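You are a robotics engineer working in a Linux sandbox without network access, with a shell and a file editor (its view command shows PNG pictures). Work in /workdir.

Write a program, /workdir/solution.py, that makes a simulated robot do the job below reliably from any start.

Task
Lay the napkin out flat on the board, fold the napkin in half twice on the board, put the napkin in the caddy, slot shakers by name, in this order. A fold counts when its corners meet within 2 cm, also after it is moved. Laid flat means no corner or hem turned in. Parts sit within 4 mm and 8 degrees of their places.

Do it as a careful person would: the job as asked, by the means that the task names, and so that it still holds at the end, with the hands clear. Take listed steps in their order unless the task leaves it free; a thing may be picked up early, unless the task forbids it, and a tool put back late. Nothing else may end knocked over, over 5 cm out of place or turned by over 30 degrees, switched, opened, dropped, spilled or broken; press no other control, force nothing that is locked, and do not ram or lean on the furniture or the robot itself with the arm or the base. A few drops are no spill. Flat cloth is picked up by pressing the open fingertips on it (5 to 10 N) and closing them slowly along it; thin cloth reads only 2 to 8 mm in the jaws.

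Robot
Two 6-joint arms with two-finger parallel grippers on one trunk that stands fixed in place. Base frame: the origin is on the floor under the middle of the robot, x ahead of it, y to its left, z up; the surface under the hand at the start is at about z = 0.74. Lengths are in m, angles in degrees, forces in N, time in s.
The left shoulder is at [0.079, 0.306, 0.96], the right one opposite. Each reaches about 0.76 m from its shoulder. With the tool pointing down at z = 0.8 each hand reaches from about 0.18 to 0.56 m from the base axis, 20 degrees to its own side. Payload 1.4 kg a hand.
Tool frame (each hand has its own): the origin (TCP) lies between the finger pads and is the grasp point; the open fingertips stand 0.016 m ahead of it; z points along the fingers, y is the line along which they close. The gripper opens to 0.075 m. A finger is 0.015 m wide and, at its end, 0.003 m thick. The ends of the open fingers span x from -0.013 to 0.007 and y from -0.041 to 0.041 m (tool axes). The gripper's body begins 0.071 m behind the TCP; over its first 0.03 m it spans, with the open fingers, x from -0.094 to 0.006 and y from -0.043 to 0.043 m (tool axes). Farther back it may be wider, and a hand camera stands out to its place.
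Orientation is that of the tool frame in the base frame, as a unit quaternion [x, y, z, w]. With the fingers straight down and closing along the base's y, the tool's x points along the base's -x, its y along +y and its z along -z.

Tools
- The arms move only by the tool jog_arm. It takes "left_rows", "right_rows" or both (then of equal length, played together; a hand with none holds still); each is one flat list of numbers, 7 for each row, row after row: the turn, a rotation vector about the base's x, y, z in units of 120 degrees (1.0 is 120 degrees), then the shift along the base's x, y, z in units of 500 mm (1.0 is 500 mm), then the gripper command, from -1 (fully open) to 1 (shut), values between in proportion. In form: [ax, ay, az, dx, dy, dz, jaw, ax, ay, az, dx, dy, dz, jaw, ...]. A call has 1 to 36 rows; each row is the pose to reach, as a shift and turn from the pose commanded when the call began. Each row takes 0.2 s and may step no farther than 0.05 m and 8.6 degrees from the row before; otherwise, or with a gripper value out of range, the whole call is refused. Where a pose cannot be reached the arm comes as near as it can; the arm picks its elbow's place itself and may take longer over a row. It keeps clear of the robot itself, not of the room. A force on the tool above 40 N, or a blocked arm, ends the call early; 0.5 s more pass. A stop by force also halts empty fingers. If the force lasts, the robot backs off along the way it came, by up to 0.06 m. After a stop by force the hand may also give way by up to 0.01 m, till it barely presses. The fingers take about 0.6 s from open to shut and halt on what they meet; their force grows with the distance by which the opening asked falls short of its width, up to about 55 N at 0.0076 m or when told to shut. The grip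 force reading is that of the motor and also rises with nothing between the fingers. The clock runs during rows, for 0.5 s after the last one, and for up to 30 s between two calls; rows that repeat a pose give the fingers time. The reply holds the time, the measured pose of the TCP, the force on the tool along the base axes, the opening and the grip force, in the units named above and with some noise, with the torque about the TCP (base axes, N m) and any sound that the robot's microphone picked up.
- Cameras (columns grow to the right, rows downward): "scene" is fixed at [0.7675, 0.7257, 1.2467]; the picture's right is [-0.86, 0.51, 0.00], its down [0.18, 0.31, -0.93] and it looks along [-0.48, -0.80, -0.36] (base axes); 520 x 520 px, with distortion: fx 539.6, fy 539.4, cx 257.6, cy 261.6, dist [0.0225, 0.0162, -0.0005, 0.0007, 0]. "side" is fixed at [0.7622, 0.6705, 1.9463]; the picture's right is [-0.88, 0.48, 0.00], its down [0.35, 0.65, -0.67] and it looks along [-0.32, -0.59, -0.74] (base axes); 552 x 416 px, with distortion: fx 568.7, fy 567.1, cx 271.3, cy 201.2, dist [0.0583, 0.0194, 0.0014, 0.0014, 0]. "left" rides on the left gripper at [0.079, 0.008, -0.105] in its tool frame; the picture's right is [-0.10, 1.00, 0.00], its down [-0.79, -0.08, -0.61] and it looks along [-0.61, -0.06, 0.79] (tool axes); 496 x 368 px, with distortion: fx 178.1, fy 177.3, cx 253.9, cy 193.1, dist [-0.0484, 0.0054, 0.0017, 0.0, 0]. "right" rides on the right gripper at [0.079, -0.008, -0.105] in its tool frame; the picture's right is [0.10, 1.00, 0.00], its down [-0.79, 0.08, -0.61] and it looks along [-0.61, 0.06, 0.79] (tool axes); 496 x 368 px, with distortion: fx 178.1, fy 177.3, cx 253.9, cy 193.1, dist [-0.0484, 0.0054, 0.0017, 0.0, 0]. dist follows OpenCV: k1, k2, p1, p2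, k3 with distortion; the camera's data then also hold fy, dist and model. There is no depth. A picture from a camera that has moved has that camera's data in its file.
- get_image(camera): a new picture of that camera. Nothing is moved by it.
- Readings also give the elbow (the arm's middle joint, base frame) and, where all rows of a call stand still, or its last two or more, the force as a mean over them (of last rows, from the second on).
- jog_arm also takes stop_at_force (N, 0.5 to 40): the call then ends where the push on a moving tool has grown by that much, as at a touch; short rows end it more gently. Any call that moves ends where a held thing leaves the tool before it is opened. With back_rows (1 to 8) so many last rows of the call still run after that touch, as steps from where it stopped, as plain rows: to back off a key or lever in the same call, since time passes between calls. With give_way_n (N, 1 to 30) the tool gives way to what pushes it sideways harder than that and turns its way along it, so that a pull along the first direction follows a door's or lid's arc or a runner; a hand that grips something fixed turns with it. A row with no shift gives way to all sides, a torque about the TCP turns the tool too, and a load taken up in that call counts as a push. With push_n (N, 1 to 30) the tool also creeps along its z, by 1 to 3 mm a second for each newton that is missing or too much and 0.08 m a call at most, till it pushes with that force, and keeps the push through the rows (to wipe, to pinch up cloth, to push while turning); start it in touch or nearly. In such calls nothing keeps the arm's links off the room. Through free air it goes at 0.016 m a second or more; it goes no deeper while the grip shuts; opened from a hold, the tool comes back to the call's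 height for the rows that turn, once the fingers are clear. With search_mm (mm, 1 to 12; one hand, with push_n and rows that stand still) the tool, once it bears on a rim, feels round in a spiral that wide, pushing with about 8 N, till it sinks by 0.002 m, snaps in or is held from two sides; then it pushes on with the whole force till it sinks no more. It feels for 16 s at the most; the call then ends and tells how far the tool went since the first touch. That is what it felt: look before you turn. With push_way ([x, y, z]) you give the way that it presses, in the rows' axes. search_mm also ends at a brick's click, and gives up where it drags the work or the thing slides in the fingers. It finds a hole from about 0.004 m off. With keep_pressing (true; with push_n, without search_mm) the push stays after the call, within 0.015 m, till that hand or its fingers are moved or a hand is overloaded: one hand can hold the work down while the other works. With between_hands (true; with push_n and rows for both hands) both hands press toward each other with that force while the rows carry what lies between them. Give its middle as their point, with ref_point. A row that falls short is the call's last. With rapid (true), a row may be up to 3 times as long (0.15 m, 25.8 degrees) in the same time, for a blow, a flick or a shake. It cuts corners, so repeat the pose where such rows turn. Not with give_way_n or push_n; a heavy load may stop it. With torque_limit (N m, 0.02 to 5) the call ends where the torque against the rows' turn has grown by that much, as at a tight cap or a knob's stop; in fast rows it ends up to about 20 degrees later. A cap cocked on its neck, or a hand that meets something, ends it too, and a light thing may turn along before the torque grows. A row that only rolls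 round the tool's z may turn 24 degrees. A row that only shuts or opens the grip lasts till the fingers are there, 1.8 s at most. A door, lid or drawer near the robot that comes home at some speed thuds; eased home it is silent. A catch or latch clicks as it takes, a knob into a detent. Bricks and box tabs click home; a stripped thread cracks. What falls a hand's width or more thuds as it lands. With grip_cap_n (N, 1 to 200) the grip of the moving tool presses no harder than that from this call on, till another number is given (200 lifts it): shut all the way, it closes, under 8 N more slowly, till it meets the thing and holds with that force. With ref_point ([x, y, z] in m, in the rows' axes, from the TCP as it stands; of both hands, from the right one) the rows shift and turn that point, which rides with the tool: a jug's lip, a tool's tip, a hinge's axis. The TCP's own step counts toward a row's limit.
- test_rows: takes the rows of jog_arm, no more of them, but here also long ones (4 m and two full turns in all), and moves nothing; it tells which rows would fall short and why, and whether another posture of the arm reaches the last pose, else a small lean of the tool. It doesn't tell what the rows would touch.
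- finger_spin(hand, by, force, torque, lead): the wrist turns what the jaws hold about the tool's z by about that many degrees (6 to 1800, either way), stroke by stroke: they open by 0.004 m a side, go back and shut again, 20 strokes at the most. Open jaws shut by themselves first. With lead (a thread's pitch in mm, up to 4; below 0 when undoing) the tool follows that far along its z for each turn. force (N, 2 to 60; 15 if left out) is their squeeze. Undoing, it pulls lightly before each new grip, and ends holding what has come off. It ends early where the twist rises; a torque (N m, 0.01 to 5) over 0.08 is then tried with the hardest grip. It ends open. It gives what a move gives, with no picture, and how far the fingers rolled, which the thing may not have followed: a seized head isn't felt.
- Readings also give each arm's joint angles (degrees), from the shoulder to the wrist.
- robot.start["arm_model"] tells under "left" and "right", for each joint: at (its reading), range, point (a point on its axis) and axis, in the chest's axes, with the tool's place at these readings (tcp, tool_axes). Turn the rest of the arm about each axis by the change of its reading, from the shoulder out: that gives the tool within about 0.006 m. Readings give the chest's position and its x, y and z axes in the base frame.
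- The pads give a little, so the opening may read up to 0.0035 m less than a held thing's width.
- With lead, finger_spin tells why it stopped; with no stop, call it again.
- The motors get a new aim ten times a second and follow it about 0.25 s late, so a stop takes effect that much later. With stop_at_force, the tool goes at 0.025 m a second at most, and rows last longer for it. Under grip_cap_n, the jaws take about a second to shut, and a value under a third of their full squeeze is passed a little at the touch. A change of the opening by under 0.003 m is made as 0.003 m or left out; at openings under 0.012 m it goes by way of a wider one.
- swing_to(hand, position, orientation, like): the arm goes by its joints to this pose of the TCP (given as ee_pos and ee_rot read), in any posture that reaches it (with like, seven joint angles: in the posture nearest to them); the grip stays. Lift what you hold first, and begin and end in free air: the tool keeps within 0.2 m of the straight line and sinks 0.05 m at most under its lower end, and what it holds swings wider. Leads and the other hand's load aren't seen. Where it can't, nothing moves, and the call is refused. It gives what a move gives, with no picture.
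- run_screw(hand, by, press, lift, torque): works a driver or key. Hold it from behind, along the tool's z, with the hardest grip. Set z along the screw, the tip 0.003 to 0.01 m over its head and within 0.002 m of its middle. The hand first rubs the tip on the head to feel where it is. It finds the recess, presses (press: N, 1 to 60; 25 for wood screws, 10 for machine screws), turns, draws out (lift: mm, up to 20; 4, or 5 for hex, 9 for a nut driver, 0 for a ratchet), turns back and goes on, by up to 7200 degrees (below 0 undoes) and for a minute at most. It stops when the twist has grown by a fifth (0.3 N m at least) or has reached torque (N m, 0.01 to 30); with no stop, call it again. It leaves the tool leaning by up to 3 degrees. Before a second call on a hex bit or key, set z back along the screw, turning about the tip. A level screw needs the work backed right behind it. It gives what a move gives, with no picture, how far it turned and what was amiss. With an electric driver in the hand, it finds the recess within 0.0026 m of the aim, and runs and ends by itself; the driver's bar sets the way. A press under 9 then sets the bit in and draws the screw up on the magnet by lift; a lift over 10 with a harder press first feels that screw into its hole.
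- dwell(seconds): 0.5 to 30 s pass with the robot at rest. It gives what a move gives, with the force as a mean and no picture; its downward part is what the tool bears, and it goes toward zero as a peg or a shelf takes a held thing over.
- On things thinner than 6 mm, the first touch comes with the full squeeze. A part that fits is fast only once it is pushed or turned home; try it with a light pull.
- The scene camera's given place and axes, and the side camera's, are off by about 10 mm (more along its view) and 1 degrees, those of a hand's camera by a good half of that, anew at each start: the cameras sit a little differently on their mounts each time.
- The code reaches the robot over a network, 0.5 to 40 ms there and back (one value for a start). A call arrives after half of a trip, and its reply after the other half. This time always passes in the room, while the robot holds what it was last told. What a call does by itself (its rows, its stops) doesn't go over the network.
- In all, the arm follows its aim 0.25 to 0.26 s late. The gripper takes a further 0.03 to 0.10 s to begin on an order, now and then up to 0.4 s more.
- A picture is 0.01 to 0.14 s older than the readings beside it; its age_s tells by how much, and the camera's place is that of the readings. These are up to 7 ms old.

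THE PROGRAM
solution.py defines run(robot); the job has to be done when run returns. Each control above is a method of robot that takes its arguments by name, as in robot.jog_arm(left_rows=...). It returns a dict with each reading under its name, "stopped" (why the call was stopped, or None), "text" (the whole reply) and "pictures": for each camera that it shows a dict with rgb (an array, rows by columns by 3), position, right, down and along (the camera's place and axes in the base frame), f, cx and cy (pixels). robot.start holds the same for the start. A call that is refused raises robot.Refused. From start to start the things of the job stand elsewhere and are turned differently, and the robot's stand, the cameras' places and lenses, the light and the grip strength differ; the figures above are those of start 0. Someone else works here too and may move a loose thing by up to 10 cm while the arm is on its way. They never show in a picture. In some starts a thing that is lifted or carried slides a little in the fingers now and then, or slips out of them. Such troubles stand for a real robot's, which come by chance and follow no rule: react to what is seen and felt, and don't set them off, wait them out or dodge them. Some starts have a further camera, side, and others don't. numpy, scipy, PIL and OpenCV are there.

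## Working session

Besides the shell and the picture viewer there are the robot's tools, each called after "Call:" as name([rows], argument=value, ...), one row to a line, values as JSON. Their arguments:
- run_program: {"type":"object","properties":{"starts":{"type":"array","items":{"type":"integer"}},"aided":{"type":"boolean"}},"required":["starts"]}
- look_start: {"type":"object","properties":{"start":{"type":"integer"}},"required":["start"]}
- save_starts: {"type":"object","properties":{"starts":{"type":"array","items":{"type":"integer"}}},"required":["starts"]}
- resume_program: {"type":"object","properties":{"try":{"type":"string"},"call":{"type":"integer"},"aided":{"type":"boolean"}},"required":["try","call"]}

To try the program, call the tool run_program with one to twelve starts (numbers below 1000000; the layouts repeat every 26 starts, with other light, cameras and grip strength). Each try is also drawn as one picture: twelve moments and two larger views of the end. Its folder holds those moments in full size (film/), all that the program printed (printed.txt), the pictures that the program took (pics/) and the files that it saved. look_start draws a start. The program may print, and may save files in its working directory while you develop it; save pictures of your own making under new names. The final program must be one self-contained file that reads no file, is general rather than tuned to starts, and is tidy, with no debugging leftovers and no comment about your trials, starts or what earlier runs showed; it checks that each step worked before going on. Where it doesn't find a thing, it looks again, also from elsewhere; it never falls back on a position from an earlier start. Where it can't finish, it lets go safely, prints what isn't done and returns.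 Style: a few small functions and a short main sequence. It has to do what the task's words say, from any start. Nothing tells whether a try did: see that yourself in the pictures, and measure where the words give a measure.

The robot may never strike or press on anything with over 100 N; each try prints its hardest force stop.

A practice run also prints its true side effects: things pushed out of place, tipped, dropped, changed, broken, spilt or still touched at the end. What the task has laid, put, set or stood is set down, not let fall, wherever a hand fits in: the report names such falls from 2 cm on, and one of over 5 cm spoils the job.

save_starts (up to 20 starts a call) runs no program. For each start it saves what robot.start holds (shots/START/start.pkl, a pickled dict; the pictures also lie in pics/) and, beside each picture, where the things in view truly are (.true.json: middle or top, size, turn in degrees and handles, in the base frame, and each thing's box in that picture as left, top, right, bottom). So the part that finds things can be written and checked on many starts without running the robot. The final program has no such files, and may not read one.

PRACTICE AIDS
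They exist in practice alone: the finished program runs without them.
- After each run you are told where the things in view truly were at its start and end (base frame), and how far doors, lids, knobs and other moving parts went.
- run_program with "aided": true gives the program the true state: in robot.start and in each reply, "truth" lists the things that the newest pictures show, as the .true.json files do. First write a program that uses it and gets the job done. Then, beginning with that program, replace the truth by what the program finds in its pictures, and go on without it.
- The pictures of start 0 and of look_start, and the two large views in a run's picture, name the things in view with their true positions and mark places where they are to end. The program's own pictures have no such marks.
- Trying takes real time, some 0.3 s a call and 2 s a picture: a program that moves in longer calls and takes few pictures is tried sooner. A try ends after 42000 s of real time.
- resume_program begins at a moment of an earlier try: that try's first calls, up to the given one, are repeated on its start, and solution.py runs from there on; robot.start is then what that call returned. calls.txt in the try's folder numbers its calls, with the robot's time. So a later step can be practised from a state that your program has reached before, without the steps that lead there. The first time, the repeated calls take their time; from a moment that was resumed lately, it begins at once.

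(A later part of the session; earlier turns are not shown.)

```bash
cd /workdir; for d in runs/094_*; do echo "== $d"; grep -E "FLAT|=strip|=turned|=square|=caddy|CADDY|pick |STOPPED|Error" $d/log.txt | sed -e 's/open.*//' | cut -c1-210 | head -14; done
```

```text
== runs/094_start10
[128 162s] FLAT 0.014
[148 186s] pick True [('l', 't0', [-3, 1], 0.0016), ('r', 't0', [-1, -3], 0.0016)]
[173 213s] =strip [[-107, -187, 1], [-131, 128, 1], [-136, 122, 11], [-93, -178, 2]] pairs [[-14, -9, -1], [5, 6, -10]] spread 316 
[209 269s] =turned [[-101, 192, 1], [148, 184, 1], [141, 193, 1], [-94, 177, 2]] pairs [[-7, 15, -1], [7, -9, 0]] spread 249 
[219 284s] pick True [('l', 't24', [-5, -7], 0.0023), ('r', 't24', [-3, 0], 0.0023)]
[245 313s] =square [[-65, 118, 9], [-104, 108, 1], [-78, 133, 1], [-53, 122, 18]] pairs [[-12, -4, -9], [-26, -25, 0]] spread 55 
[254 325s] pick True [('r', 't13', [10, 0], 0.0023)]
[263 347s] =caddy [[-83, -332, -14], [-130, -322, -11], [-121, -311, -15], [-87, -334, -14]] pairs [[4, 2, 0], [-9, -11, 4]] spread 48 
[263 347s] CADDY [[-27, 31, 2], [-74, 41, 5], [-65, 51, 1], [-31, 29, 2]]
[498 648s] STOPPED stopped in row 4 (left hand): the held thing left the tool; the commanded pose is now the measured one
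== runs/094_start12
[111 151s] FLAT 0.008
[118 163s] pick True [('l', 't0', [-6, -3], 0.0017), ('r', 't0', [-6, 1], 0.0017)]
[143 189s] =strip [[-155, -157, 1], [-174, 157, 1], [-158, 138, 2], [-139, -147, 2]] pairs [[-16, -10, -1], [-16, 19, -1]] spread 314 
[200 280s] =turned [[-131, 191, 1], [180, 128, 1], [157, 124, 2], [-122, 179, 2]] pairs [[-9, 12, -1], [23, 4, -1]] spread 317 
[210 294s] pick True [('l', 't24', [2, -10], 0.0025), ('r', 't24', [1, 4], 0.0023)]
[226 313s] STOPPED stopped in row 1 (left hand): the arm was blocked; the commanded pose is now the measured one
[234 322s] =square [[-145, 106, 5], [-188, 82, 1], [-166, 112, 6], [-138, 95, 12]] pairs [[-7, 11, -7], [-22, -30, -5]] spread 52 
[242 334s] pick True [('r', 't5', [12, -4], 0.002)]
[251 350s] =caddy [[-73, -328, -7], [-119, -310, -15], [-91, -298, -10], [-72, -340, -2]] pairs [[-1, 12, -5], [-28, -12, -5]] spread 57 
[251 350s] CADDY [[-13, 39, 9], [-58, 57, 1], [-31, 69, 6], [-12, 27, 14]]
[388 510s] STOPPED stopped in row 6 (right hand): the arm was blocked; the commanded pose is now the measured one
[392 514s] STOPPED stopped in row 7 (right hand): the arm was blocked; the commanded pose is now the measured one
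[397 536s] STOPPED stopped in row 15 (right hand): it sank and bears again, or is held from two sides; the commanded pose is now the measured one
== runs/094_start13
[111 141s] FLAT 0.014
[121 155s] pick True [('l', 't0', [-4, -3], 0.0014), ('r', 't0', [-6, -2], 0.0014)]
[147 183s] =strip [[-121, -163, 1], [-145, 153, 1], [-149, 150, 1], [-112, -152, 2]] pairs [[-9, -11, -1], [4, 3, 0]] spread 317 
[170 219s] =turned [[-136, 185, 1], [151, 170, 1], [145, 182, 1], [-128, 174, 2]] pairs [[-8, 11, -1], [6, -12, 0]] spread 287 
[180 234s] pick True [('l', 't24', [2, -9], 0.0029), ('r', 't24', [-2, 2], 0.0022)]
[205 261s] =square [[-95, 148, 1], [-115, 123, 1], [-81, 175, 6], [-91, 134, 15]] pairs [[-14, -27, -5], [-24, -11, -14]] spread 62 
[213 273s] pick True [('r', 't5', [8, -7], 0.0018)]
[222 289s] =caddy [[-82, -302, -13], [-95, -309, -15], [-49, -271, -10], [-68, -320, -6]] pairs [[13, 7, 2], [19, 49, -4]] spread 59 
[222 289s] CADDY [[-43, 61, 3], [-56, 54, 1], [-10, 92, 6], [-29, 43, 10]]
[358 451s] STOPPED stopped in row 6 (right hand): the arm was blocked; the commanded pose is now the measured one
[362 455s] STOPPED stopped in row 7 (right hand): the arm was blocked; the commanded pose is now the measured one
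[380 507s] STOPPED stopped in row 15 (right hand): the arm was blocked; the commanded pose is now the measured one
== runs/094_start14
[221 282s] FLAT 0.02
[243 311s] pick False [('l', 't0', [-6, 1], 0.0), ('r', 't0', [-6, -2], 0.0024)]
[250 320s] =strip [[174, -175, 3], [164, 141, 1], [-154, 137, 1], [-127, -165, 1]] pairs [[301, -10, 2], [318, 4, 0]] spread 452 
[309 411s] =turned [[69, -235, -21], [178, -177, 1], [194, -8, 0], [-105, -36, 1]] pairs [[-109, -58, -22], [299, 28, -1]] spread 316 
[319 427s] pick True [('l', 't24', [-6, -3], 0.0027), ('r', 't24', [-4, 4], 0.0027)]
[344 456s] =square [[-67, -218, -18], [-106, -128, 3], [-37, -32, 1], [-54, -33, 5]] pairs [[39, -90, -21], [17, 1, -4]] spread 190 
[353 470s] pick False [('r', 't10', [9, 1], 0.0)]
[359 478s] =caddy [[-66, -219, -19], [-104, -125, 5], [-34, -31, 2], [-51, -30, 6]] pairs [[38, -94, -24], [17, -1, -4]] spread 192 
[359 478s] CADDY [[-13, 150, -3], [-52, 244, 21], [18, 338, 18], [1, 339, 22]]
[495 656s] STOPPED stopped in row 15 (left hand): it sank and bears again, or is held from two sides; the commanded pose is now the measured one
[510 683s] STOPPED stopped in row 15 (left hand): it sank and bears again, or is held from two sides; the commanded pose is now the measured one
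[520 712s] STOPPED stopped in row 15 (left hand): it sank and bears again, or is held from two sides; the commanded pose is now the measured one
== runs/094_start2
[67 100s] FLAT 0.02
[77 114s] pick True [('l', 't0', [-2, 1], 0.0021), ('r', 't0', [-1, 0], 0.0019)]
[102 140s] =strip [[-162, -174, 1], [-144, 142, 1], [-158, 137, 2], [-160, -163, 2]] pairs [[-2, -11, -1], [14, 5, -1]] spread 316 
[161 258s] =turned [[-199, -97, 1], [3, 89, 1], [-28, 79, 1], [-120, -41, 1]] pairs [[-79, -56, 0], [31, 10, 0]] spread 275 
[162 263s] pick False [('l', 't45', [-6, -11], 0.0443), ('r', 't24', [-31, -85], 0.0439)]
[167 268s] =square [[-199, -97, 1], [3, 89, 1], [-28, 79, 1], [-120, -41, 1]] pairs [[-79, -56, 0], [31, 10, 0]] spread 275 
[176 282s] pick True [('r', 't16', [13, 0], 0.0019)]
[184 296s] =caddy [[-185, -400, 11], [-51, -247, -13], [-77, -265, -15], [-123, -344, -15]] pairs [[-62, -56, 26], [26, 18, 2]] spread 204 
[184 296s] CADDY [[-125, -44, 27], [10, 109, 3], [-16, 91, 1], [-63, 12, 1]]
[274 400s] STOPPED stopped in row 3 (right hand): the held thing left the tool; the commanded pose is now the measured one
[342 485s] STOPPED stopped in row 4 (left hand): the held thing left the tool; the commanded pose is now the measured one
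[398 557s] STOPPED stopped in row 15 (right hand): it sank and bears again, or is held from two sides; the commanded pose is now the measured one
== runs/094_start21
[221 297s] FLAT 0.008
[243 325s] pick True [('l', 't0', [-2, 4], 0.0016), ('r', 't0', [-2, 1], 0.0018)]
[267 350s] =strip [[-44, -150, 1], [-47, 166, 1], [-49, 165, 4], [-31, -139, 2]] pairs [[-13, -11, -1], [2, 1, -3]] spread 316 
[290 386s] =turned [[-56, 161, 1], [254, 125, -21], [254, 130, -21], [-45, 150, 2]] pairs [[-11, 11, -1], [0, -5, 0]] spread 313 
[300 401s] pick True [('l', 't24', [-3, -6], 0.0023), ('r', 't24', [-2, 8], 0.0028)]
[326 430s] =square [[8, 43, 4], [-24, 47, 4], [-2, 79, 8], [1, 20, 11]] pairs [[7, 23, -7], [-22, -32, -4]] spread 59 
[335 442s] pick True [('r', 't5', [7, -6], 0.0025)]
[343 456s] =caddy [[-38, -300, -13], [-69, -277, -11], [-44, -253, -8], [-49, -315, -11]] pairs [[11, 15, -2], [-25, -24, -3]] spread 62 
[343 456s] CADDY [[16, 54, 3], [-15, 77, 5], [10, 101, 8], [6, 39, 5]]
== runs/094_start5
[126 165s] FLAT 0.02
[147 194s] pick True [('l', 't0', [-7, 2], 0.0017), ('r', 't15', [3, 8], 0.0022)]
[172 223s] =strip [[-95, -174, 1], [-50, 141, 1], [-66, 129, 2], [-76, -178, 7]] pairs [[-19, 4, -6], [16, 12, -1]] spread 320 
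[193 258s] =turned [[-92, -15, 1], [217, -29, -21], [209, -14, -4], [-78, -22, 7]] pairs [[-14, 7, -6], [8, -15, -17]] spread 310 
[203 273s] pick True [('l', 't24', [-4, -1], 0.0028), ('r', 't24', [2, 16], 0.003)]
[227 300s] =square [[-31, -48, 3], [-39, -41, 1], [-26, -46, 1], [-36, -53, 23]] pairs [[-5, -2, 2], [-3, 12, -22]] spread 25 
[236 313s] pick False [('l', 't5', [-1, -4], 0.0)]
[241 320s] =caddy [[-30, -49, 3], [-37, -41, 1], [-25, -46, 1], [-35, -54, 23]] pairs [[-5, -3, 2], [-2, 13, -22]] spread 25 
[241 320s] CADDY [[33, 316, 19], [26, 324, 17], [38, 319, 17], [28, 311, 39]]
[354 455s] STOPPED stopped in row 15 (right hand): it sank and bears again, or is held from two sides; the commanded pose is now the measured one
== runs/094_start7
[107 152s] FLAT 0.014
[117 165s] pick True [('l', 't0', [1, -1], 0.0019), ('r', 't0', [0, -1], 0.0021)]
[139 188s] =strip [[-111, -188, 1], [-118, 131, 1], [-118, 126, 2], [-98, -177, 2]] pairs [[-13, -11, -1], [0, 5, -1]] spread 319 
[190 276s] =turned [[-111, 91, 1], [202, 38, -5], [200, 42, -4], [-101, 78, 2]] pairs [[-10, 13, -1], [2, -4, -1]] spread 317 
[197 289s] pick True [('l', 't24', [-4, -5], 0.0025), ('r', 't24', [-2, 6], 0.0032)]
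[223 318s] =square [[-96, -66, 1], [-71, -15, 6], [-46, -13, 7], [-80, -76, 13]] pairs [[-16, 10, -12], [-25, -2, -1]] spread 73 
[229 329s] pick True [('r', 't5', [5, -2], 0.0019)]
[237 343s] =caddy [[-117, -318, -15], [-64, -268, -10], [-45, -270, -7], [-100, -331, -10]] pairs [[-17, 13, -5], [-19, 2, -3]] spread 86 
[237 343s] CADDY [[-63, 50, 1], [-10, 100, 6], [9, 98, 9], [-46, 37, 6]]
[374 501s] STOPPED stopped in row 4 (right hand): the arm was blocked; the commanded pose is now the measured one
[389 531s] STOPPED stopped in row 4 (right hand): the arm was blocked; the commanded pose is now the measured one
[406 562s] STOPPED stopped in row 3 (right hand): the arm was blocked; the commanded pose is now the measured one
[438 619s] STOPPED stopped in row 1 (left hand): the force on the tool passed its limit at 40 N (the readings are from after the stop); the commanded pose is now the measured one
[458 643s] STOPPED stopped in row 5 (right hand): the arm was blocked; the commanded pose is now the measured one
== runs/094_start9
[168 225s] FLAT 0.008
[178 239s] pick True [('l', 't0', [-3, 2], 0.0018), ('r', 't0', [-4, 4], 0.0021)]
[200 262s] =strip [[-135, -195, 1], [-129, 124, 1], [-124, 122, 2], [-127, -181, 6]] pairs [[-8, -14, -5], [-5, 2, -1]] spread 319 
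[221 297s] =turned [[-121, -2, 1], [165, -39, 1], [163, -31, 1], [-105, -12, 7]] pairs [[-16, 10, -6], [2, -8, 0]] spread 288 
[228 309s] pick True [('l', 't24', [-6, -2], 0.0027), ('r', 't24', [-2, 7], 0.0021)]
[254 339s] =square [[-65, -71, 25], [-125, -71, 2], [-110, -67, 3], [-43, -63, 9]] pairs [[-22, -8, 16], [-15, -4, -1]] spread 82 
[262 352s] pick True [('r', 't16', [14, 1], 0.0018)]
[270 365s] =caddy [[-55, -323, 16], [-101, -278, -15], [-81, -253, -10], [-38, -319, -8]] pairs [[-17, -4, 24], [-20, -25, -5]] spread 78 
[270 365s] CADDY [[-21, 38, 32], [-68, 83, 1], [-48, 107, 6], [-4, 42, 8]]
[580 760s] STOPPED stopped in row 15 (right hand): it sank and bears again, or is held from two sides; the commanded pose is now the measured one
[658 851s] STOPPED stopped in row 8 (right hand): the arm was blocked; the commanded pose is now the measured one
[675 894s] STOPPED stopped in row 15 (right hand): it sank and bears again, or is held from two sides; the commanded pose is now the measured one
[683 908s] STOPPED stopped in row 15 (right hand): it sank and bears again, or is held from two sides; the commanded pose is now the measured one
```

```bash
cd /workdir; for s in 7 13 10 9 21; do echo "== $s"; grep -E "#step|#placed|=strip|=square" runs/094_start$s/log.txt | sed -e 's/pairs.*//' -e 's/, /,/g' | cut -c1-170; done
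```

```text
== 7
[122 174s] #step [[-99,-178,1],[-121,137,1],[-27,147,97],[-28,-137,100]] tips [[-28,148,101],[-28,-134,101]] [0.0019,0.0021]
[126 177s] #step [[-101,-182,1],[-122,133,1],[-91,121,46],[-75,-158,50]] tips [[-92,122,50],[-75,-156,51]] [0.0019,0.0021]
[130 179s] #step [[-102,-183,1],[-121,132,1],[-100,115,14],[-81,-164,17]] tips [[-101,115,18],[-81,-162,17]] [0.0019,0.0021]
[132 180s] #placed [[-104,-184,1],[-119,135,1],[-101,114,11],[-85,-165,13]] tips [[-101,115,14],[-85,-164,14]] [0.0019,0.0021]
[139 188s] =strip [[-111,-188,1],[-118,131,1],[-118,126,2],[-98,-177,2]] 
[202 298s] #step [[16,74,98],[-76,-8,6],[-52,2,7],[15,67,118]] tips [[16,67,103],[16,-57,103]] [0.0025,0.0032]
[206 301s] #step [[-32,-13,54],[-75,-8,7],[-52,2,8],[-30,-18,74]] tips [[-28,-20,58],[13,-138,52]] [0.0025,0.0032]
[210 303s] #step [[-41,2,13],[-75,-9,7],[-52,2,8],[-37,-1,33]] tips [[-35,-4,17],[46,-97,12]] [0.0025,0.0032]
[215 308s] #placed [[-39,-17,11],[-71,-13,5],[-46,-11,6],[-37,-23,32]] tips [[-37,-22,15],[-4,-149,14]] [0.0025,0.0029]
[223 318s] =square [[-96,-66,1],[-71,-15,6],[-46,-13,7],[-80,-76,13]] 
== 13
[126 165s] #step [[-118,-161,1],[-145,155,1],[-54,160,100],[-57,-120,98]] tips [[-55,161,102],[-58,-119,100]] [0.0014,0.0014]
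[130 168s] #step [[-121,-163,1],[-144,154,1],[-111,140,48],[-91,-142,53]] tips [[-112,140,50],[-92,-141,54]] [0.0014,0.0014]
[134 169s] #step [[-121,-163,1],[-145,154,1],[-123,136,13],[-103,-145,12]] tips [[-124,136,14],[-104,-144,14]] [0.0014,0.0014]
[139 173s] #placed [[-122,-163,1],[-145,153,1],[-124,136,12],[-104,-145,12]] tips [[-122,137,15],[-105,-144,14]] [0.0014,0.0014]
[147 183s] =strip [[-121,-163,1],[-145,153,1],[-149,150,1],[-112,-152,2]] 
[185 243s] #step [[-17,166,96],[-123,127,1],[-84,174,7],[-18,150,110]] tips [[-16,158,99],[-15,40,100]] [0.0029,0.0018]
[189 245s] #step [[-51,157,52],[-122,126,1],[-84,174,7],[-54,141,65]] tips [[-51,151,54],[-64,30,55]] [0.0029,0.0018]
[193 247s] #step [[-57,156,21],[-122,125,1],[-84,175,6],[-61,140,35]] tips [[-58,150,22],[-68,28,17]] [0.0029,0.0018]
[198 251s] #placed [[-53,166,16],[-116,125,1],[-80,176,7],[-53,149,30]] tips [[-52,162,17],[-41,32,14]] [0.0029,0.0018]
[205 261s] =square [[-95,148,1],[-115,123,1],[-81,175,6],[-91,134,15]] 
== 10
[153 195s] #step [[-95,-175,1],[-127,138,1],[-18,157,98],[-19,-125,97]] tips [[-19,159,101],[-21,-122,99]] [0.0016,0.0016]
[157 198s] #step [[-99,-181,1],[-129,131,1],[-98,122,48],[-69,-156,49]] tips [[-99,123,51],[-71,-154,50]] [0.0016,0.0016]
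[161 200s] #step [[-103,-185,1],[-127,129,1],[-72,113,14],[-78,-165,14]] tips [[-71,116,17],[-80,-163,16]] [0.0016,0.0016]
[166 204s] #placed [[-107,-187,1],[-131,128,1],[-107,112,11],[-84,-167,12]] tips [[-108,113,14],[-87,-165,13]] [0.0016,0.0016]
[173 213s] =strip [[-107,-187,1],[-131,128,1],[-136,122,11],[-93,-178,2]] 
[224 293s] #step [[21,174,102],[-89,139,1],[-53,142,1],[20,159,115]] tips [[20,157,105],[22,38,103]] [0.0023,0.0023]
[228 296s] #step [[-45,147,52],[-90,139,1],[-54,143,1],[-39,133,66]] tips [[-38,132,55],[1,16,53]] [0.0023,0.0023]
[232 298s] #step [[-37,164,18],[-93,133,1],[-60,147,1],[-27,151,31]] tips [[-25,152,20],[42,49,13]] [0.0023,0.0023]
[237 302s] #placed [[-70,153,15],[-112,119,1],[-82,143,1],[-58,143,28]] tips [[-58,145,16],[38,60,11]] [0.0023,0.0023]
[245 313s] =square [[-65,118,9],[-104,108,1],[-78,133,1],[-53,122,18]] 
== 9
[183 248s] #step [[-130,-192,1],[-127,122,1],[-63,118,97],[-63,-160,104]] tips [[-63,120,101],[-63,-163,102]] [0.0018,0.0021]
[187 251s] #step [[-130,-192,1],[-127,122,1],[-98,102,48],[-105,-172,51]] tips [[-98,104,52],[-104,-174,49]] [0.0018,0.0021]
[191 253s] #step [[-130,-192,1],[-127,122,1],[-106,102,6],[-109,-171,14]] tips [[-106,104,10],[-108,-173,12]] [0.0018,0.0021]
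[193 254s] #placed [[-130,-192,1],[-127,122,1],[-107,102,5],[-112,-172,9]] tips [[-107,104,8],[-111,-174,7]] [0.0018,0.0021]
[200 262s] =strip [[-135,-195,1],[-129,124,1],[-124,122,2],[-127,-181,6]] 
[233 319s] #step [[-15,-24,96],[-130,-69,3],[-115,-74,3],[-15,-31,108]] tips [[-14,-36,101],[-17,-168,100]] [0.0027,0.0021]
[237 322s] #step [[-93,-68,49],[-131,-70,3],[-116,-73,3],[-91,-75,61]] tips [[-90,-78,54],[-54,-207,50]] [0.0027,0.0021]
[241 324s] #step [[-96,-61,8],[-133,-72,6],[-117,-75,4],[-92,-67,20]] tips [[-91,-69,12],[-28,-185,13]] [0.0027,0.0021]
[246 328s] #placed [[-52,-55,4],[-92,-60,19],[-81,-65,4],[-50,-62,16]] tips [[-49,-64,8],[2,-189,9]] [0.0027,0.0021]
[254 339s] =square [[-65,-71,25],[-125,-71,2],[-110,-67,3],[-43,-63,9]] 
== 21
[248 334s] #step [[-43,-150,1],[-50,166,1],[30,162,101],[30,-122,100]] tips [[30,159,104],[28,-120,102]] [0.0016,0.0018]
[252 336s] #step [[-44,-150,1],[-49,166,1],[-17,148,47],[-17,-131,49]] tips [[-18,145,51],[-19,-130,50]] [0.0016,0.0018]
[256 338s] #step [[-44,-150,1],[-45,165,1],[-23,150,8],[-24,-133,10]] tips [[-25,147,11],[-26,-132,10]] [0.0016,0.0018]
[260 341s] #placed [[-44,-150,1],[-45,166,1],[-23,149,5],[-23,-132,7]] tips [[-24,146,8],[-25,-131,8]] [0.0016,0.0018]
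[267 350s] =strip [[-44,-150,1],[-47,166,1],[-49,165,4],[-31,-139,2]] 
[305 410s] #step [[68,141,99],[-15,71,4],[-3,93,5],[67,129,113]] tips [[70,133,104],[69,12,102]] [0.0023,0.0028]
[309 413s] #step [[37,83,54],[-14,71,5],[-4,93,5],[39,71,67]] tips [[40,76,58],[58,-45,54]] [0.0023,0.0026]
[313 415s] #step [[31,100,9],[-16,66,3],[-6,92,5],[39,90,22]] tips [[40,94,12],[100,-11,9]] [0.0023,0.0026]
[318 419s] #placed [[33,84,5],[-16,74,7],[1,92,6],[34,72,18]] tips [[36,78,7],[48,-49,9]] [0.0023,0.0026]
[326 430s] =square [[8,43,4],[-24,47,4],[-2,79,8],[1,20,11]] 
```

```bash
cd /workdir; cat tmp/crop.py; ls runs/094_start13 | grep "^s" | tr '\n' ' '
```

```text
import sys,glob,os,cv2,numpy as np
# usage: crop.py 'rundirglob' 'pat,pat' cols width : montage, scene pictures cropped round the napkin
d,pat,cols,w=sys.argv[1],sys.argv[2],int(sys.argv[3]),int(sys.argv[4]); ims=[]
for run in sorted(r for g in d.split(',') for r in glob.glob('/workdir/runs/'+g)):
  for f in sorted(f for p in pat.split(',') for f in glob.glob(f'{run}/{p}.png')):
    im=cv2.imread(f)
    if 'scene' in f or 'side' in f:
        g=im.astype(int); m=(g[...,2]>1.7*g[...,1])&(g[...,2]>70)&(abs(g[...,0]-g[...,1])<0.2*g[...,1])
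        wh=(g.min(2)>0.6*g.max(2))&(g.max(2)>110); k=np.ones((7,7),np.uint8)
        m=cv2.dilate(m.astype(np.uint8),k)*wh; m=cv2.GaussianBlur(m.astype(np.float32),(0,0),25); y,x=np.unravel_index(m.argmax(),m.shape)
        r=100 if 'scene' in f else 80
        y=np.clip(y,r,im.shape[0]-r);x=np.clip(x,r,im.shape[1]-r); im=im[y-r:y+r,x-r:x+r]
    elif im.shape[1]==496: im=im[10:330,94:414]
    im=cv2.resize(im,(w,w),interpolation=cv2.INTER_CUBIC if im.shape[0]<w else cv2.INTER_AREA)
    cv2.putText(im,run.split('start')[-1]+' '+os.path.basename(f)[5:-4],(3,12),0,0.42,(0,255,255),1); ims.append(im)
while len(ims)%cols: ims.append(ims[0]*0)
cv2.imwrite('/workdir/tmp/m.png',np.vstack([np.hstack(ims[i:i+cols]) for i in range(0,len(ims),cols)]))
s017_start.png s029_draw_corner.png s041_draw_corner.png s054_draw_corner.png s067_draw_corner.png s078_unroll_corn.png s089_draw_corner.png s100_draw_corner.png s111_draw_corner.png s124_fold.png s125_fold.png s126_pstep.png s128_fold.png s129_fold.png s130_pstep.png s132_fold.png s133_fold.png s134_pstep.png s139_pplaced.png s146_fold.png s158_slide.png s169_slide.png s183_fold.png s184_fold.png s185_pstep.png s187_fold.png s188_fold.png s189_pstep.png s191_fold.png s192_fold.png s193_pstep.png s198_pplaced.png s204_fold.png s216_pcarried.png s221_caddy.png s270_pressed.png s314_pressed.png s364_pressed.png s366_pressed.png s379_pressed.png s381_pressed.png s394_pressed.png s396_pressed.png s456_pressed.png s500_pressed.png solution.py 
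```

```bash
cd /workdir; python3 - <<'E'
import glob,cv2,numpy as np
rows=[]
for s in (13,7,21,9):
    F=sorted(glob.glob(f'runs/094_start{s}/s*.png')); sl=[i for i,f in enumerate(F) if 'slide' in f]
    G=[F[sl[0]-1],F[sl[-1]]]; rest=F[sl[-1]+1:]
    G+=[rest[2],rest[0],rest[1],[f for f in rest if 'fold' in f][-1]]
    ims=[]
    for f in G:
        im=cv2.resize(cv2.imread(f),(330,330),interpolation=cv2.INTER_AREA); cv2.putText(im,f"{s} "+f.split('/')[-1][1:-4],(3,12),0,0.45,(0,255,255),1); ims.append(im)
    rows.append(np.hstack(ims))
cv2.imwrite('tmp/m.png',np.vstack(rows))
E
```

```text
(no output)
```

View /workdir/tmp/m.png

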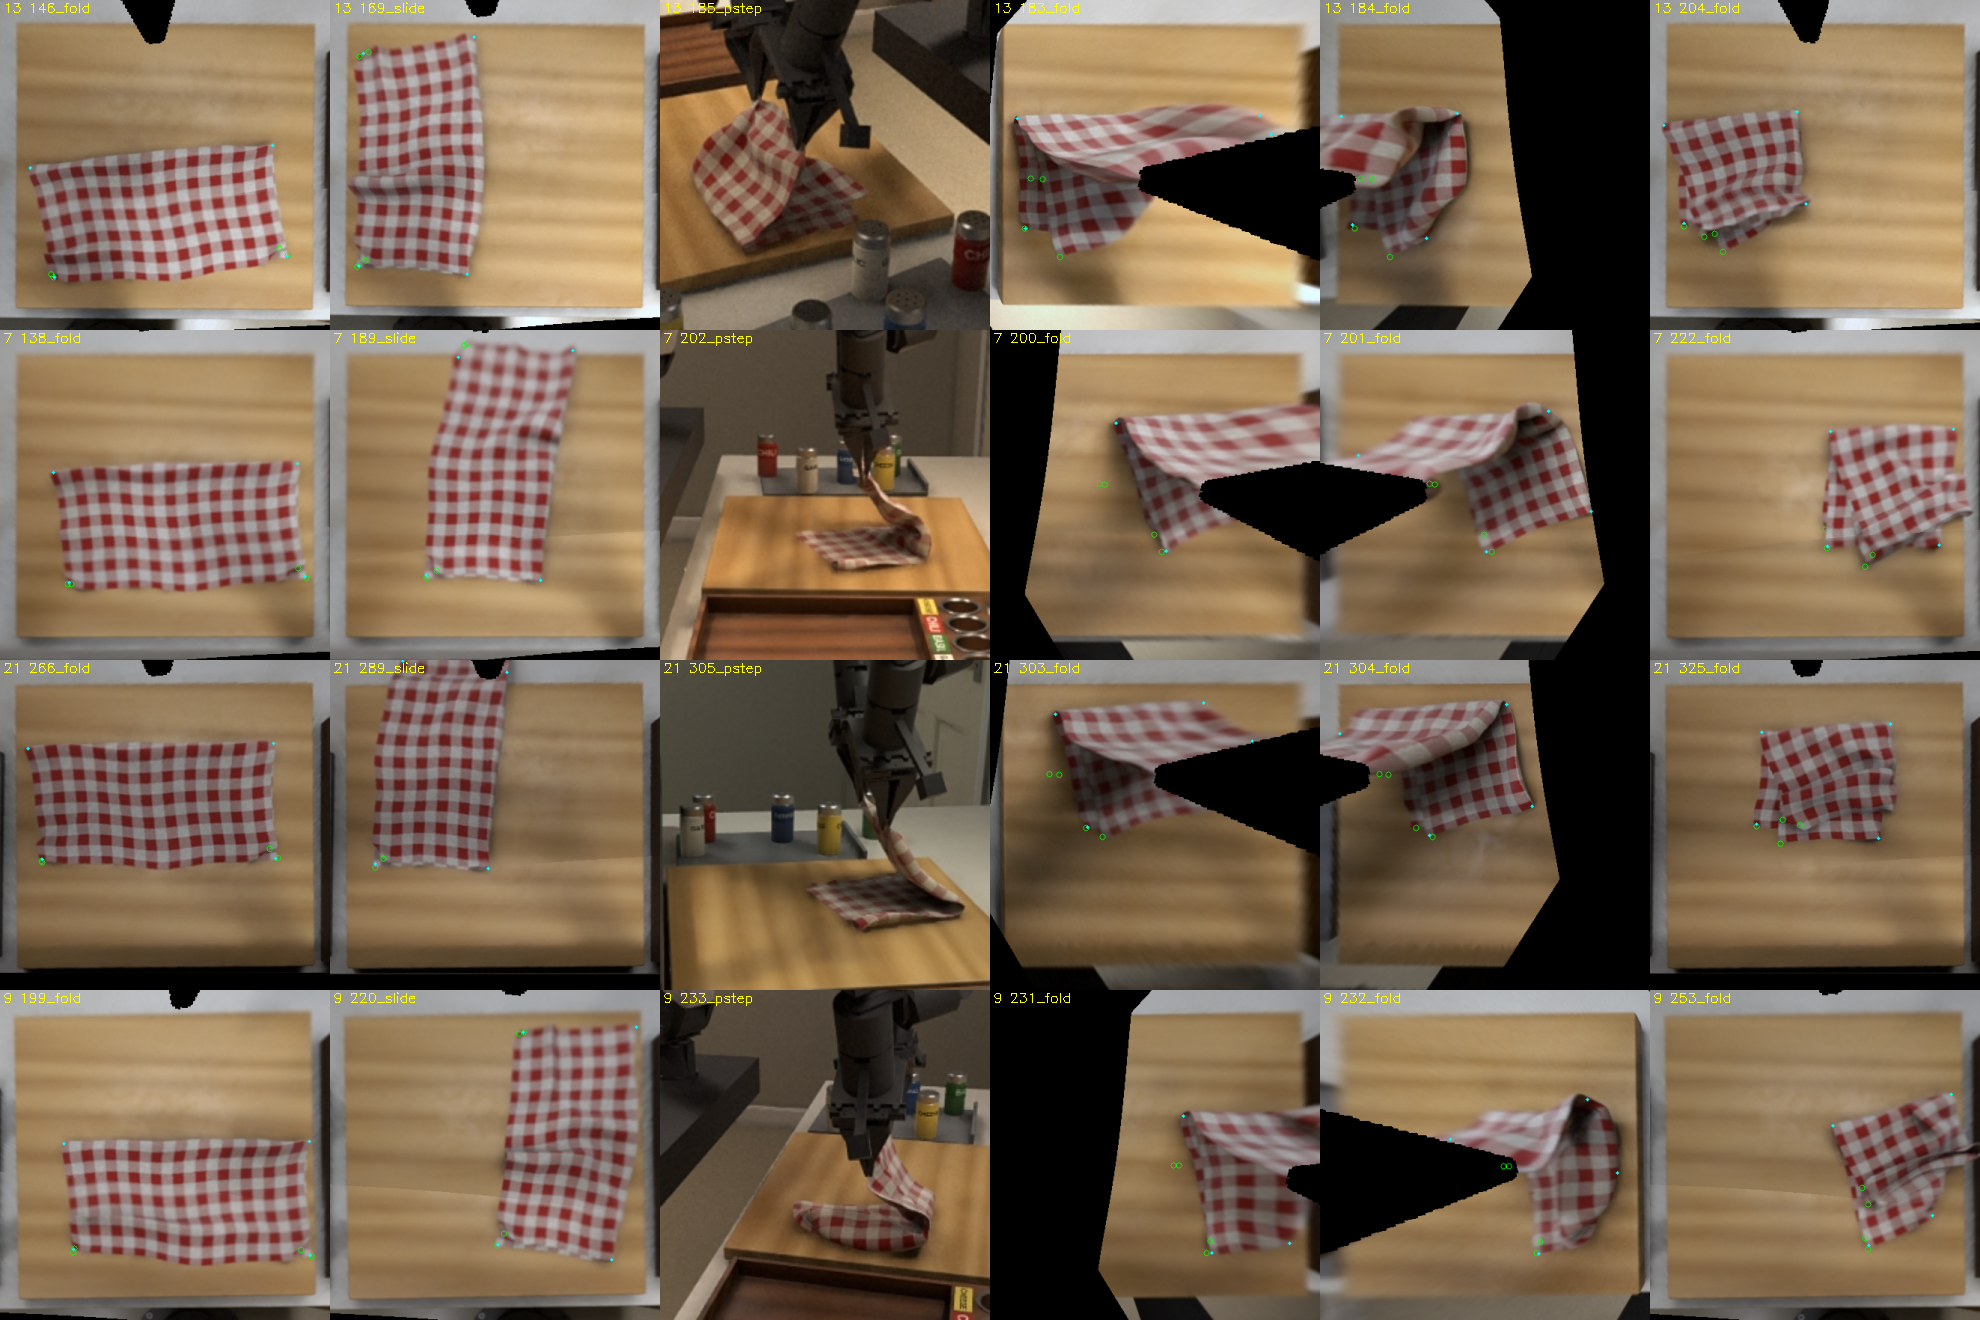

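```bash
cd /workdir; ls -tr exp/*.py | tr '\n' ' '; echo; for r in $(ls runs | cut -d_ -f1 | uniq | sed -n '30,92p'); do d=$(ls -d runs/${r}_* | head -1); echo "$r $(ls -d runs/${r}_* | sed 's/.*start//' | tr '\n' ',') $(grep -h variant $d/log.txt 2>/dev/null | head -1 | cut -c1-110) $(cmp -s /dev/null /dev/null; for e in exp/[efgpq]*.py; do n=$(wc -l < $e); tail -n $n $d/solution.py 2>/dev/null | cmp -s - $e && echo $e; done)"; done
```

```text
exp/e1.py exp/e2.py exp/e3.py exp/e5.py exp/e4.py exp/e6.py exp/e7.py exp/e8.py exp/e9.py exp/e10.py exp/e12.py exp/cloth.py exp/common.py exp/e11.py exp/e13.py exp/e14.py exp/e15.py exp/e16.py exp/e17.py exp/e18.py exp/e19.py exp/e20.py exp/e21.py exp/p1.py exp/q1.py exp/p2.py exp/f1.py exp/f2.py exp/f3.py exp/base.py exp/f4.py exp/f5.py exp/f6.py exp/f7.py exp/g1.py exp/g2.py exp/g3.py exp/g4.py exp/g5.py exp/p3.py exp/h1.py exp/wrap.py exp/p4.py 
032 25, [0 0s] variant b=.075 
033 24,25,  exp/e12.py
034 25, [0 0s] variant b=.075 exp/e11.py
035 25, [0 0s] variant b=.036 exp/e13.py
036 25, [0 0s] variant b=.075 exp/e14.py
037 25, [0 0s] variant f=.3,d=.024 exp/e15.py
038 25, [0 0s] variant f=.42,d=.03,roll=4,k=.5 exp/e15.py
039 25, [0 0s] variant f=.45,d=.045 exp/e16.py
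040 25, [0 0s] variant f=.45,d=.045,rows=3 exp/e16.py
041 25, [0 0s] variant f=.12,d=.045 exp/e16.py
042 25,  exp/e17.py
043 25, [0 0s] variant shut=.005,dx=-.006 exp/e18.py
044 25, [0 0s] variant shut=.0035,dx=-.006,d=.04,cshut=.007 exp/e18.py
045 25, [0 0s] variant d=.05,dx=-.006,f=.5,cd=.045 exp/e18.py
046 25, [0 0s] variant run="015",h="right",d=.045,roll=4 exp/e19.py
047 25, [0 0s] variant run="039",h="left",d=.045,roll=6 exp/e19.py
048 25,  exp/e20.py
049 25, [0 0s] variant cd=.035 exp/e21.py
050 25, [0 0s] variant cd=.035,lift=0 exp/e21.py
051 25, [0 0s] variant cd=.05 exp/e21.py
052 12,2,23,25,5,  exp/p1.py
053 23,  exp/q1.py
054 12,2,23,  
055 12,23,4,  
056 12,4,5,9,  
057 11,12,13,14,2,5,  exp/p2.py
058 11, [0 0s] variant run="057",cp=5,k=2,mode="drag",depth=0.07,dist=0.08 exp/f1.py
059 14, [0 0s] variant run="057",cp=5,k=2,mode="drag",depth=0.06,dist=0.07 exp/f1.py
060 2, [0 0s] variant run="057",cp=5,k=2,mode="drag",depth=0.06,dist=0.07 exp/f1.py
061 11, [0 0s] variant run="057",cp=5,k=2,mode="lift",depth=0.07,path=[(0.02,0.06),(0.03,0.10),(0.06,0.06),(0.10,0.012 exp/f1.py
062 11,  exp/f2.py
063 5,  exp/f2.py
064 2,  exp/f2.py
065 11,12,14,4,5,9,  exp/p2.py
066 4,  exp/f3.py
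067 12,  exp/f4.py
068 11,  exp/f4.py
069 9,  exp/f4.py
070 14,  exp/f4.py
071 5,  exp/f4.py
072 9, [0 0s] variant run="069",down=4,along=2 exp/f5.py
073 9, [0 0s] variant run="069",down=4,along=2 exp/f5.py
074 14, [0 0s] variant run="070",down=4,along=2 exp/f5.py
075 9, [0 0s] variant bite=0.055,bite2=0.056 exp/f6.py
076 14, [0 0s] variant bite=0.055,bite2=0.056 exp/f6.py
077 11, [0 0s] variant bite=0.055,bite2=0.056 exp/f6.py
078 14, [0 0s] variant run="076",inset=0.016,H=0.2 exp/f7.py
079 14, [0 0s] variant run="076",inset=0.041 exp/f7.py
080 14, [0 0s] variant run="076",inset=0.067 exp/f7.py
081 14, [0 0s] variant run="076" 
082 14, [0 0s] variant run="076" exp/g1.py
083 14, [0 0s] variant run="082",how="press" exp/g2.py
084 14, [0 0s] variant run="082",how="fence" exp/g2.py
085 14, [0 0s] variant run="082",k=1,tilt=20,play=0.09 exp/g3.py
086 11, [0 0s] variant run="065",k=-1,play=0.02,free=(0,3) exp/g3.py
087 11, [0 0s] variant run="065",k=-1,way="diag",ds=(0.012,0.018,0.024,0.03,0.036,0.042) exp/g4.py
088 11, [0 0s] variant run="065",k=-1,way="perp",ds=(0.012,0.018,0.024,0.03,0.036,0.042) exp/g4.py
089 11, [0 0s] variant run="065",k=-1,play=0.02,free=(0,3) exp/g5.py
090 11, [0 0s] variant run="065",k=-1,play=0.02,free=(0,3),yaw=-90 exp/g5.py
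091 14, [0 0s] variant run="082",k=1,play=0.09,heads=(45,90),tilts=(-15,30) exp/g5.py
092 11,12,4,7,  exp/p3.py
093 12,15,2,23,5,7,  
094 10,12,13,14,2,21,5,7,9,  exp/p4.py
```

```bash
cd /workdir; grep -l -i "flip\|arc" exp/*.py; wc -l exp/e*.py exp/f*.py exp/g*.py | tail -40
```

```text
exp/cloth.py
exp/common.py
exp/e15.py
exp/e16.py
exp/e18.py
exp/e2.py
exp/e21.py
exp/e3.py
exp/e7.py
exp/f2.py
exp/g5.py
exp/p1.py
exp/wrap.py
   22 exp/e1.py
   24 exp/e10.py
   30 exp/e11.py
   20 exp/e12.py
   17 exp/e13.py
   33 exp/e14.py
   27 exp/e15.py
   34 exp/e16.py
   20 exp/e17.py
   33 exp/e18.py
   20 exp/e19.py
   20 exp/e2.py
   21 exp/e20.py
   40 exp/e21.py
   26 exp/e3.py
   26 exp/e4.py
   15 exp/e5.py
   27 exp/e6.py
   20 exp/e7.py
   25 exp/e8.py
   14 exp/e9.py
   28 exp/f1.py
   26 exp/f2.py
   14 exp/f3.py
    6 exp/f4.py
   14 exp/f5.py
   31 exp/f6.py
   12 exp/f7.py
   39 exp/g1.py
   18 exp/g2.py
   41 exp/g3.py
   19 exp/g4.py
   32 exp/g5.py
  794 total
```

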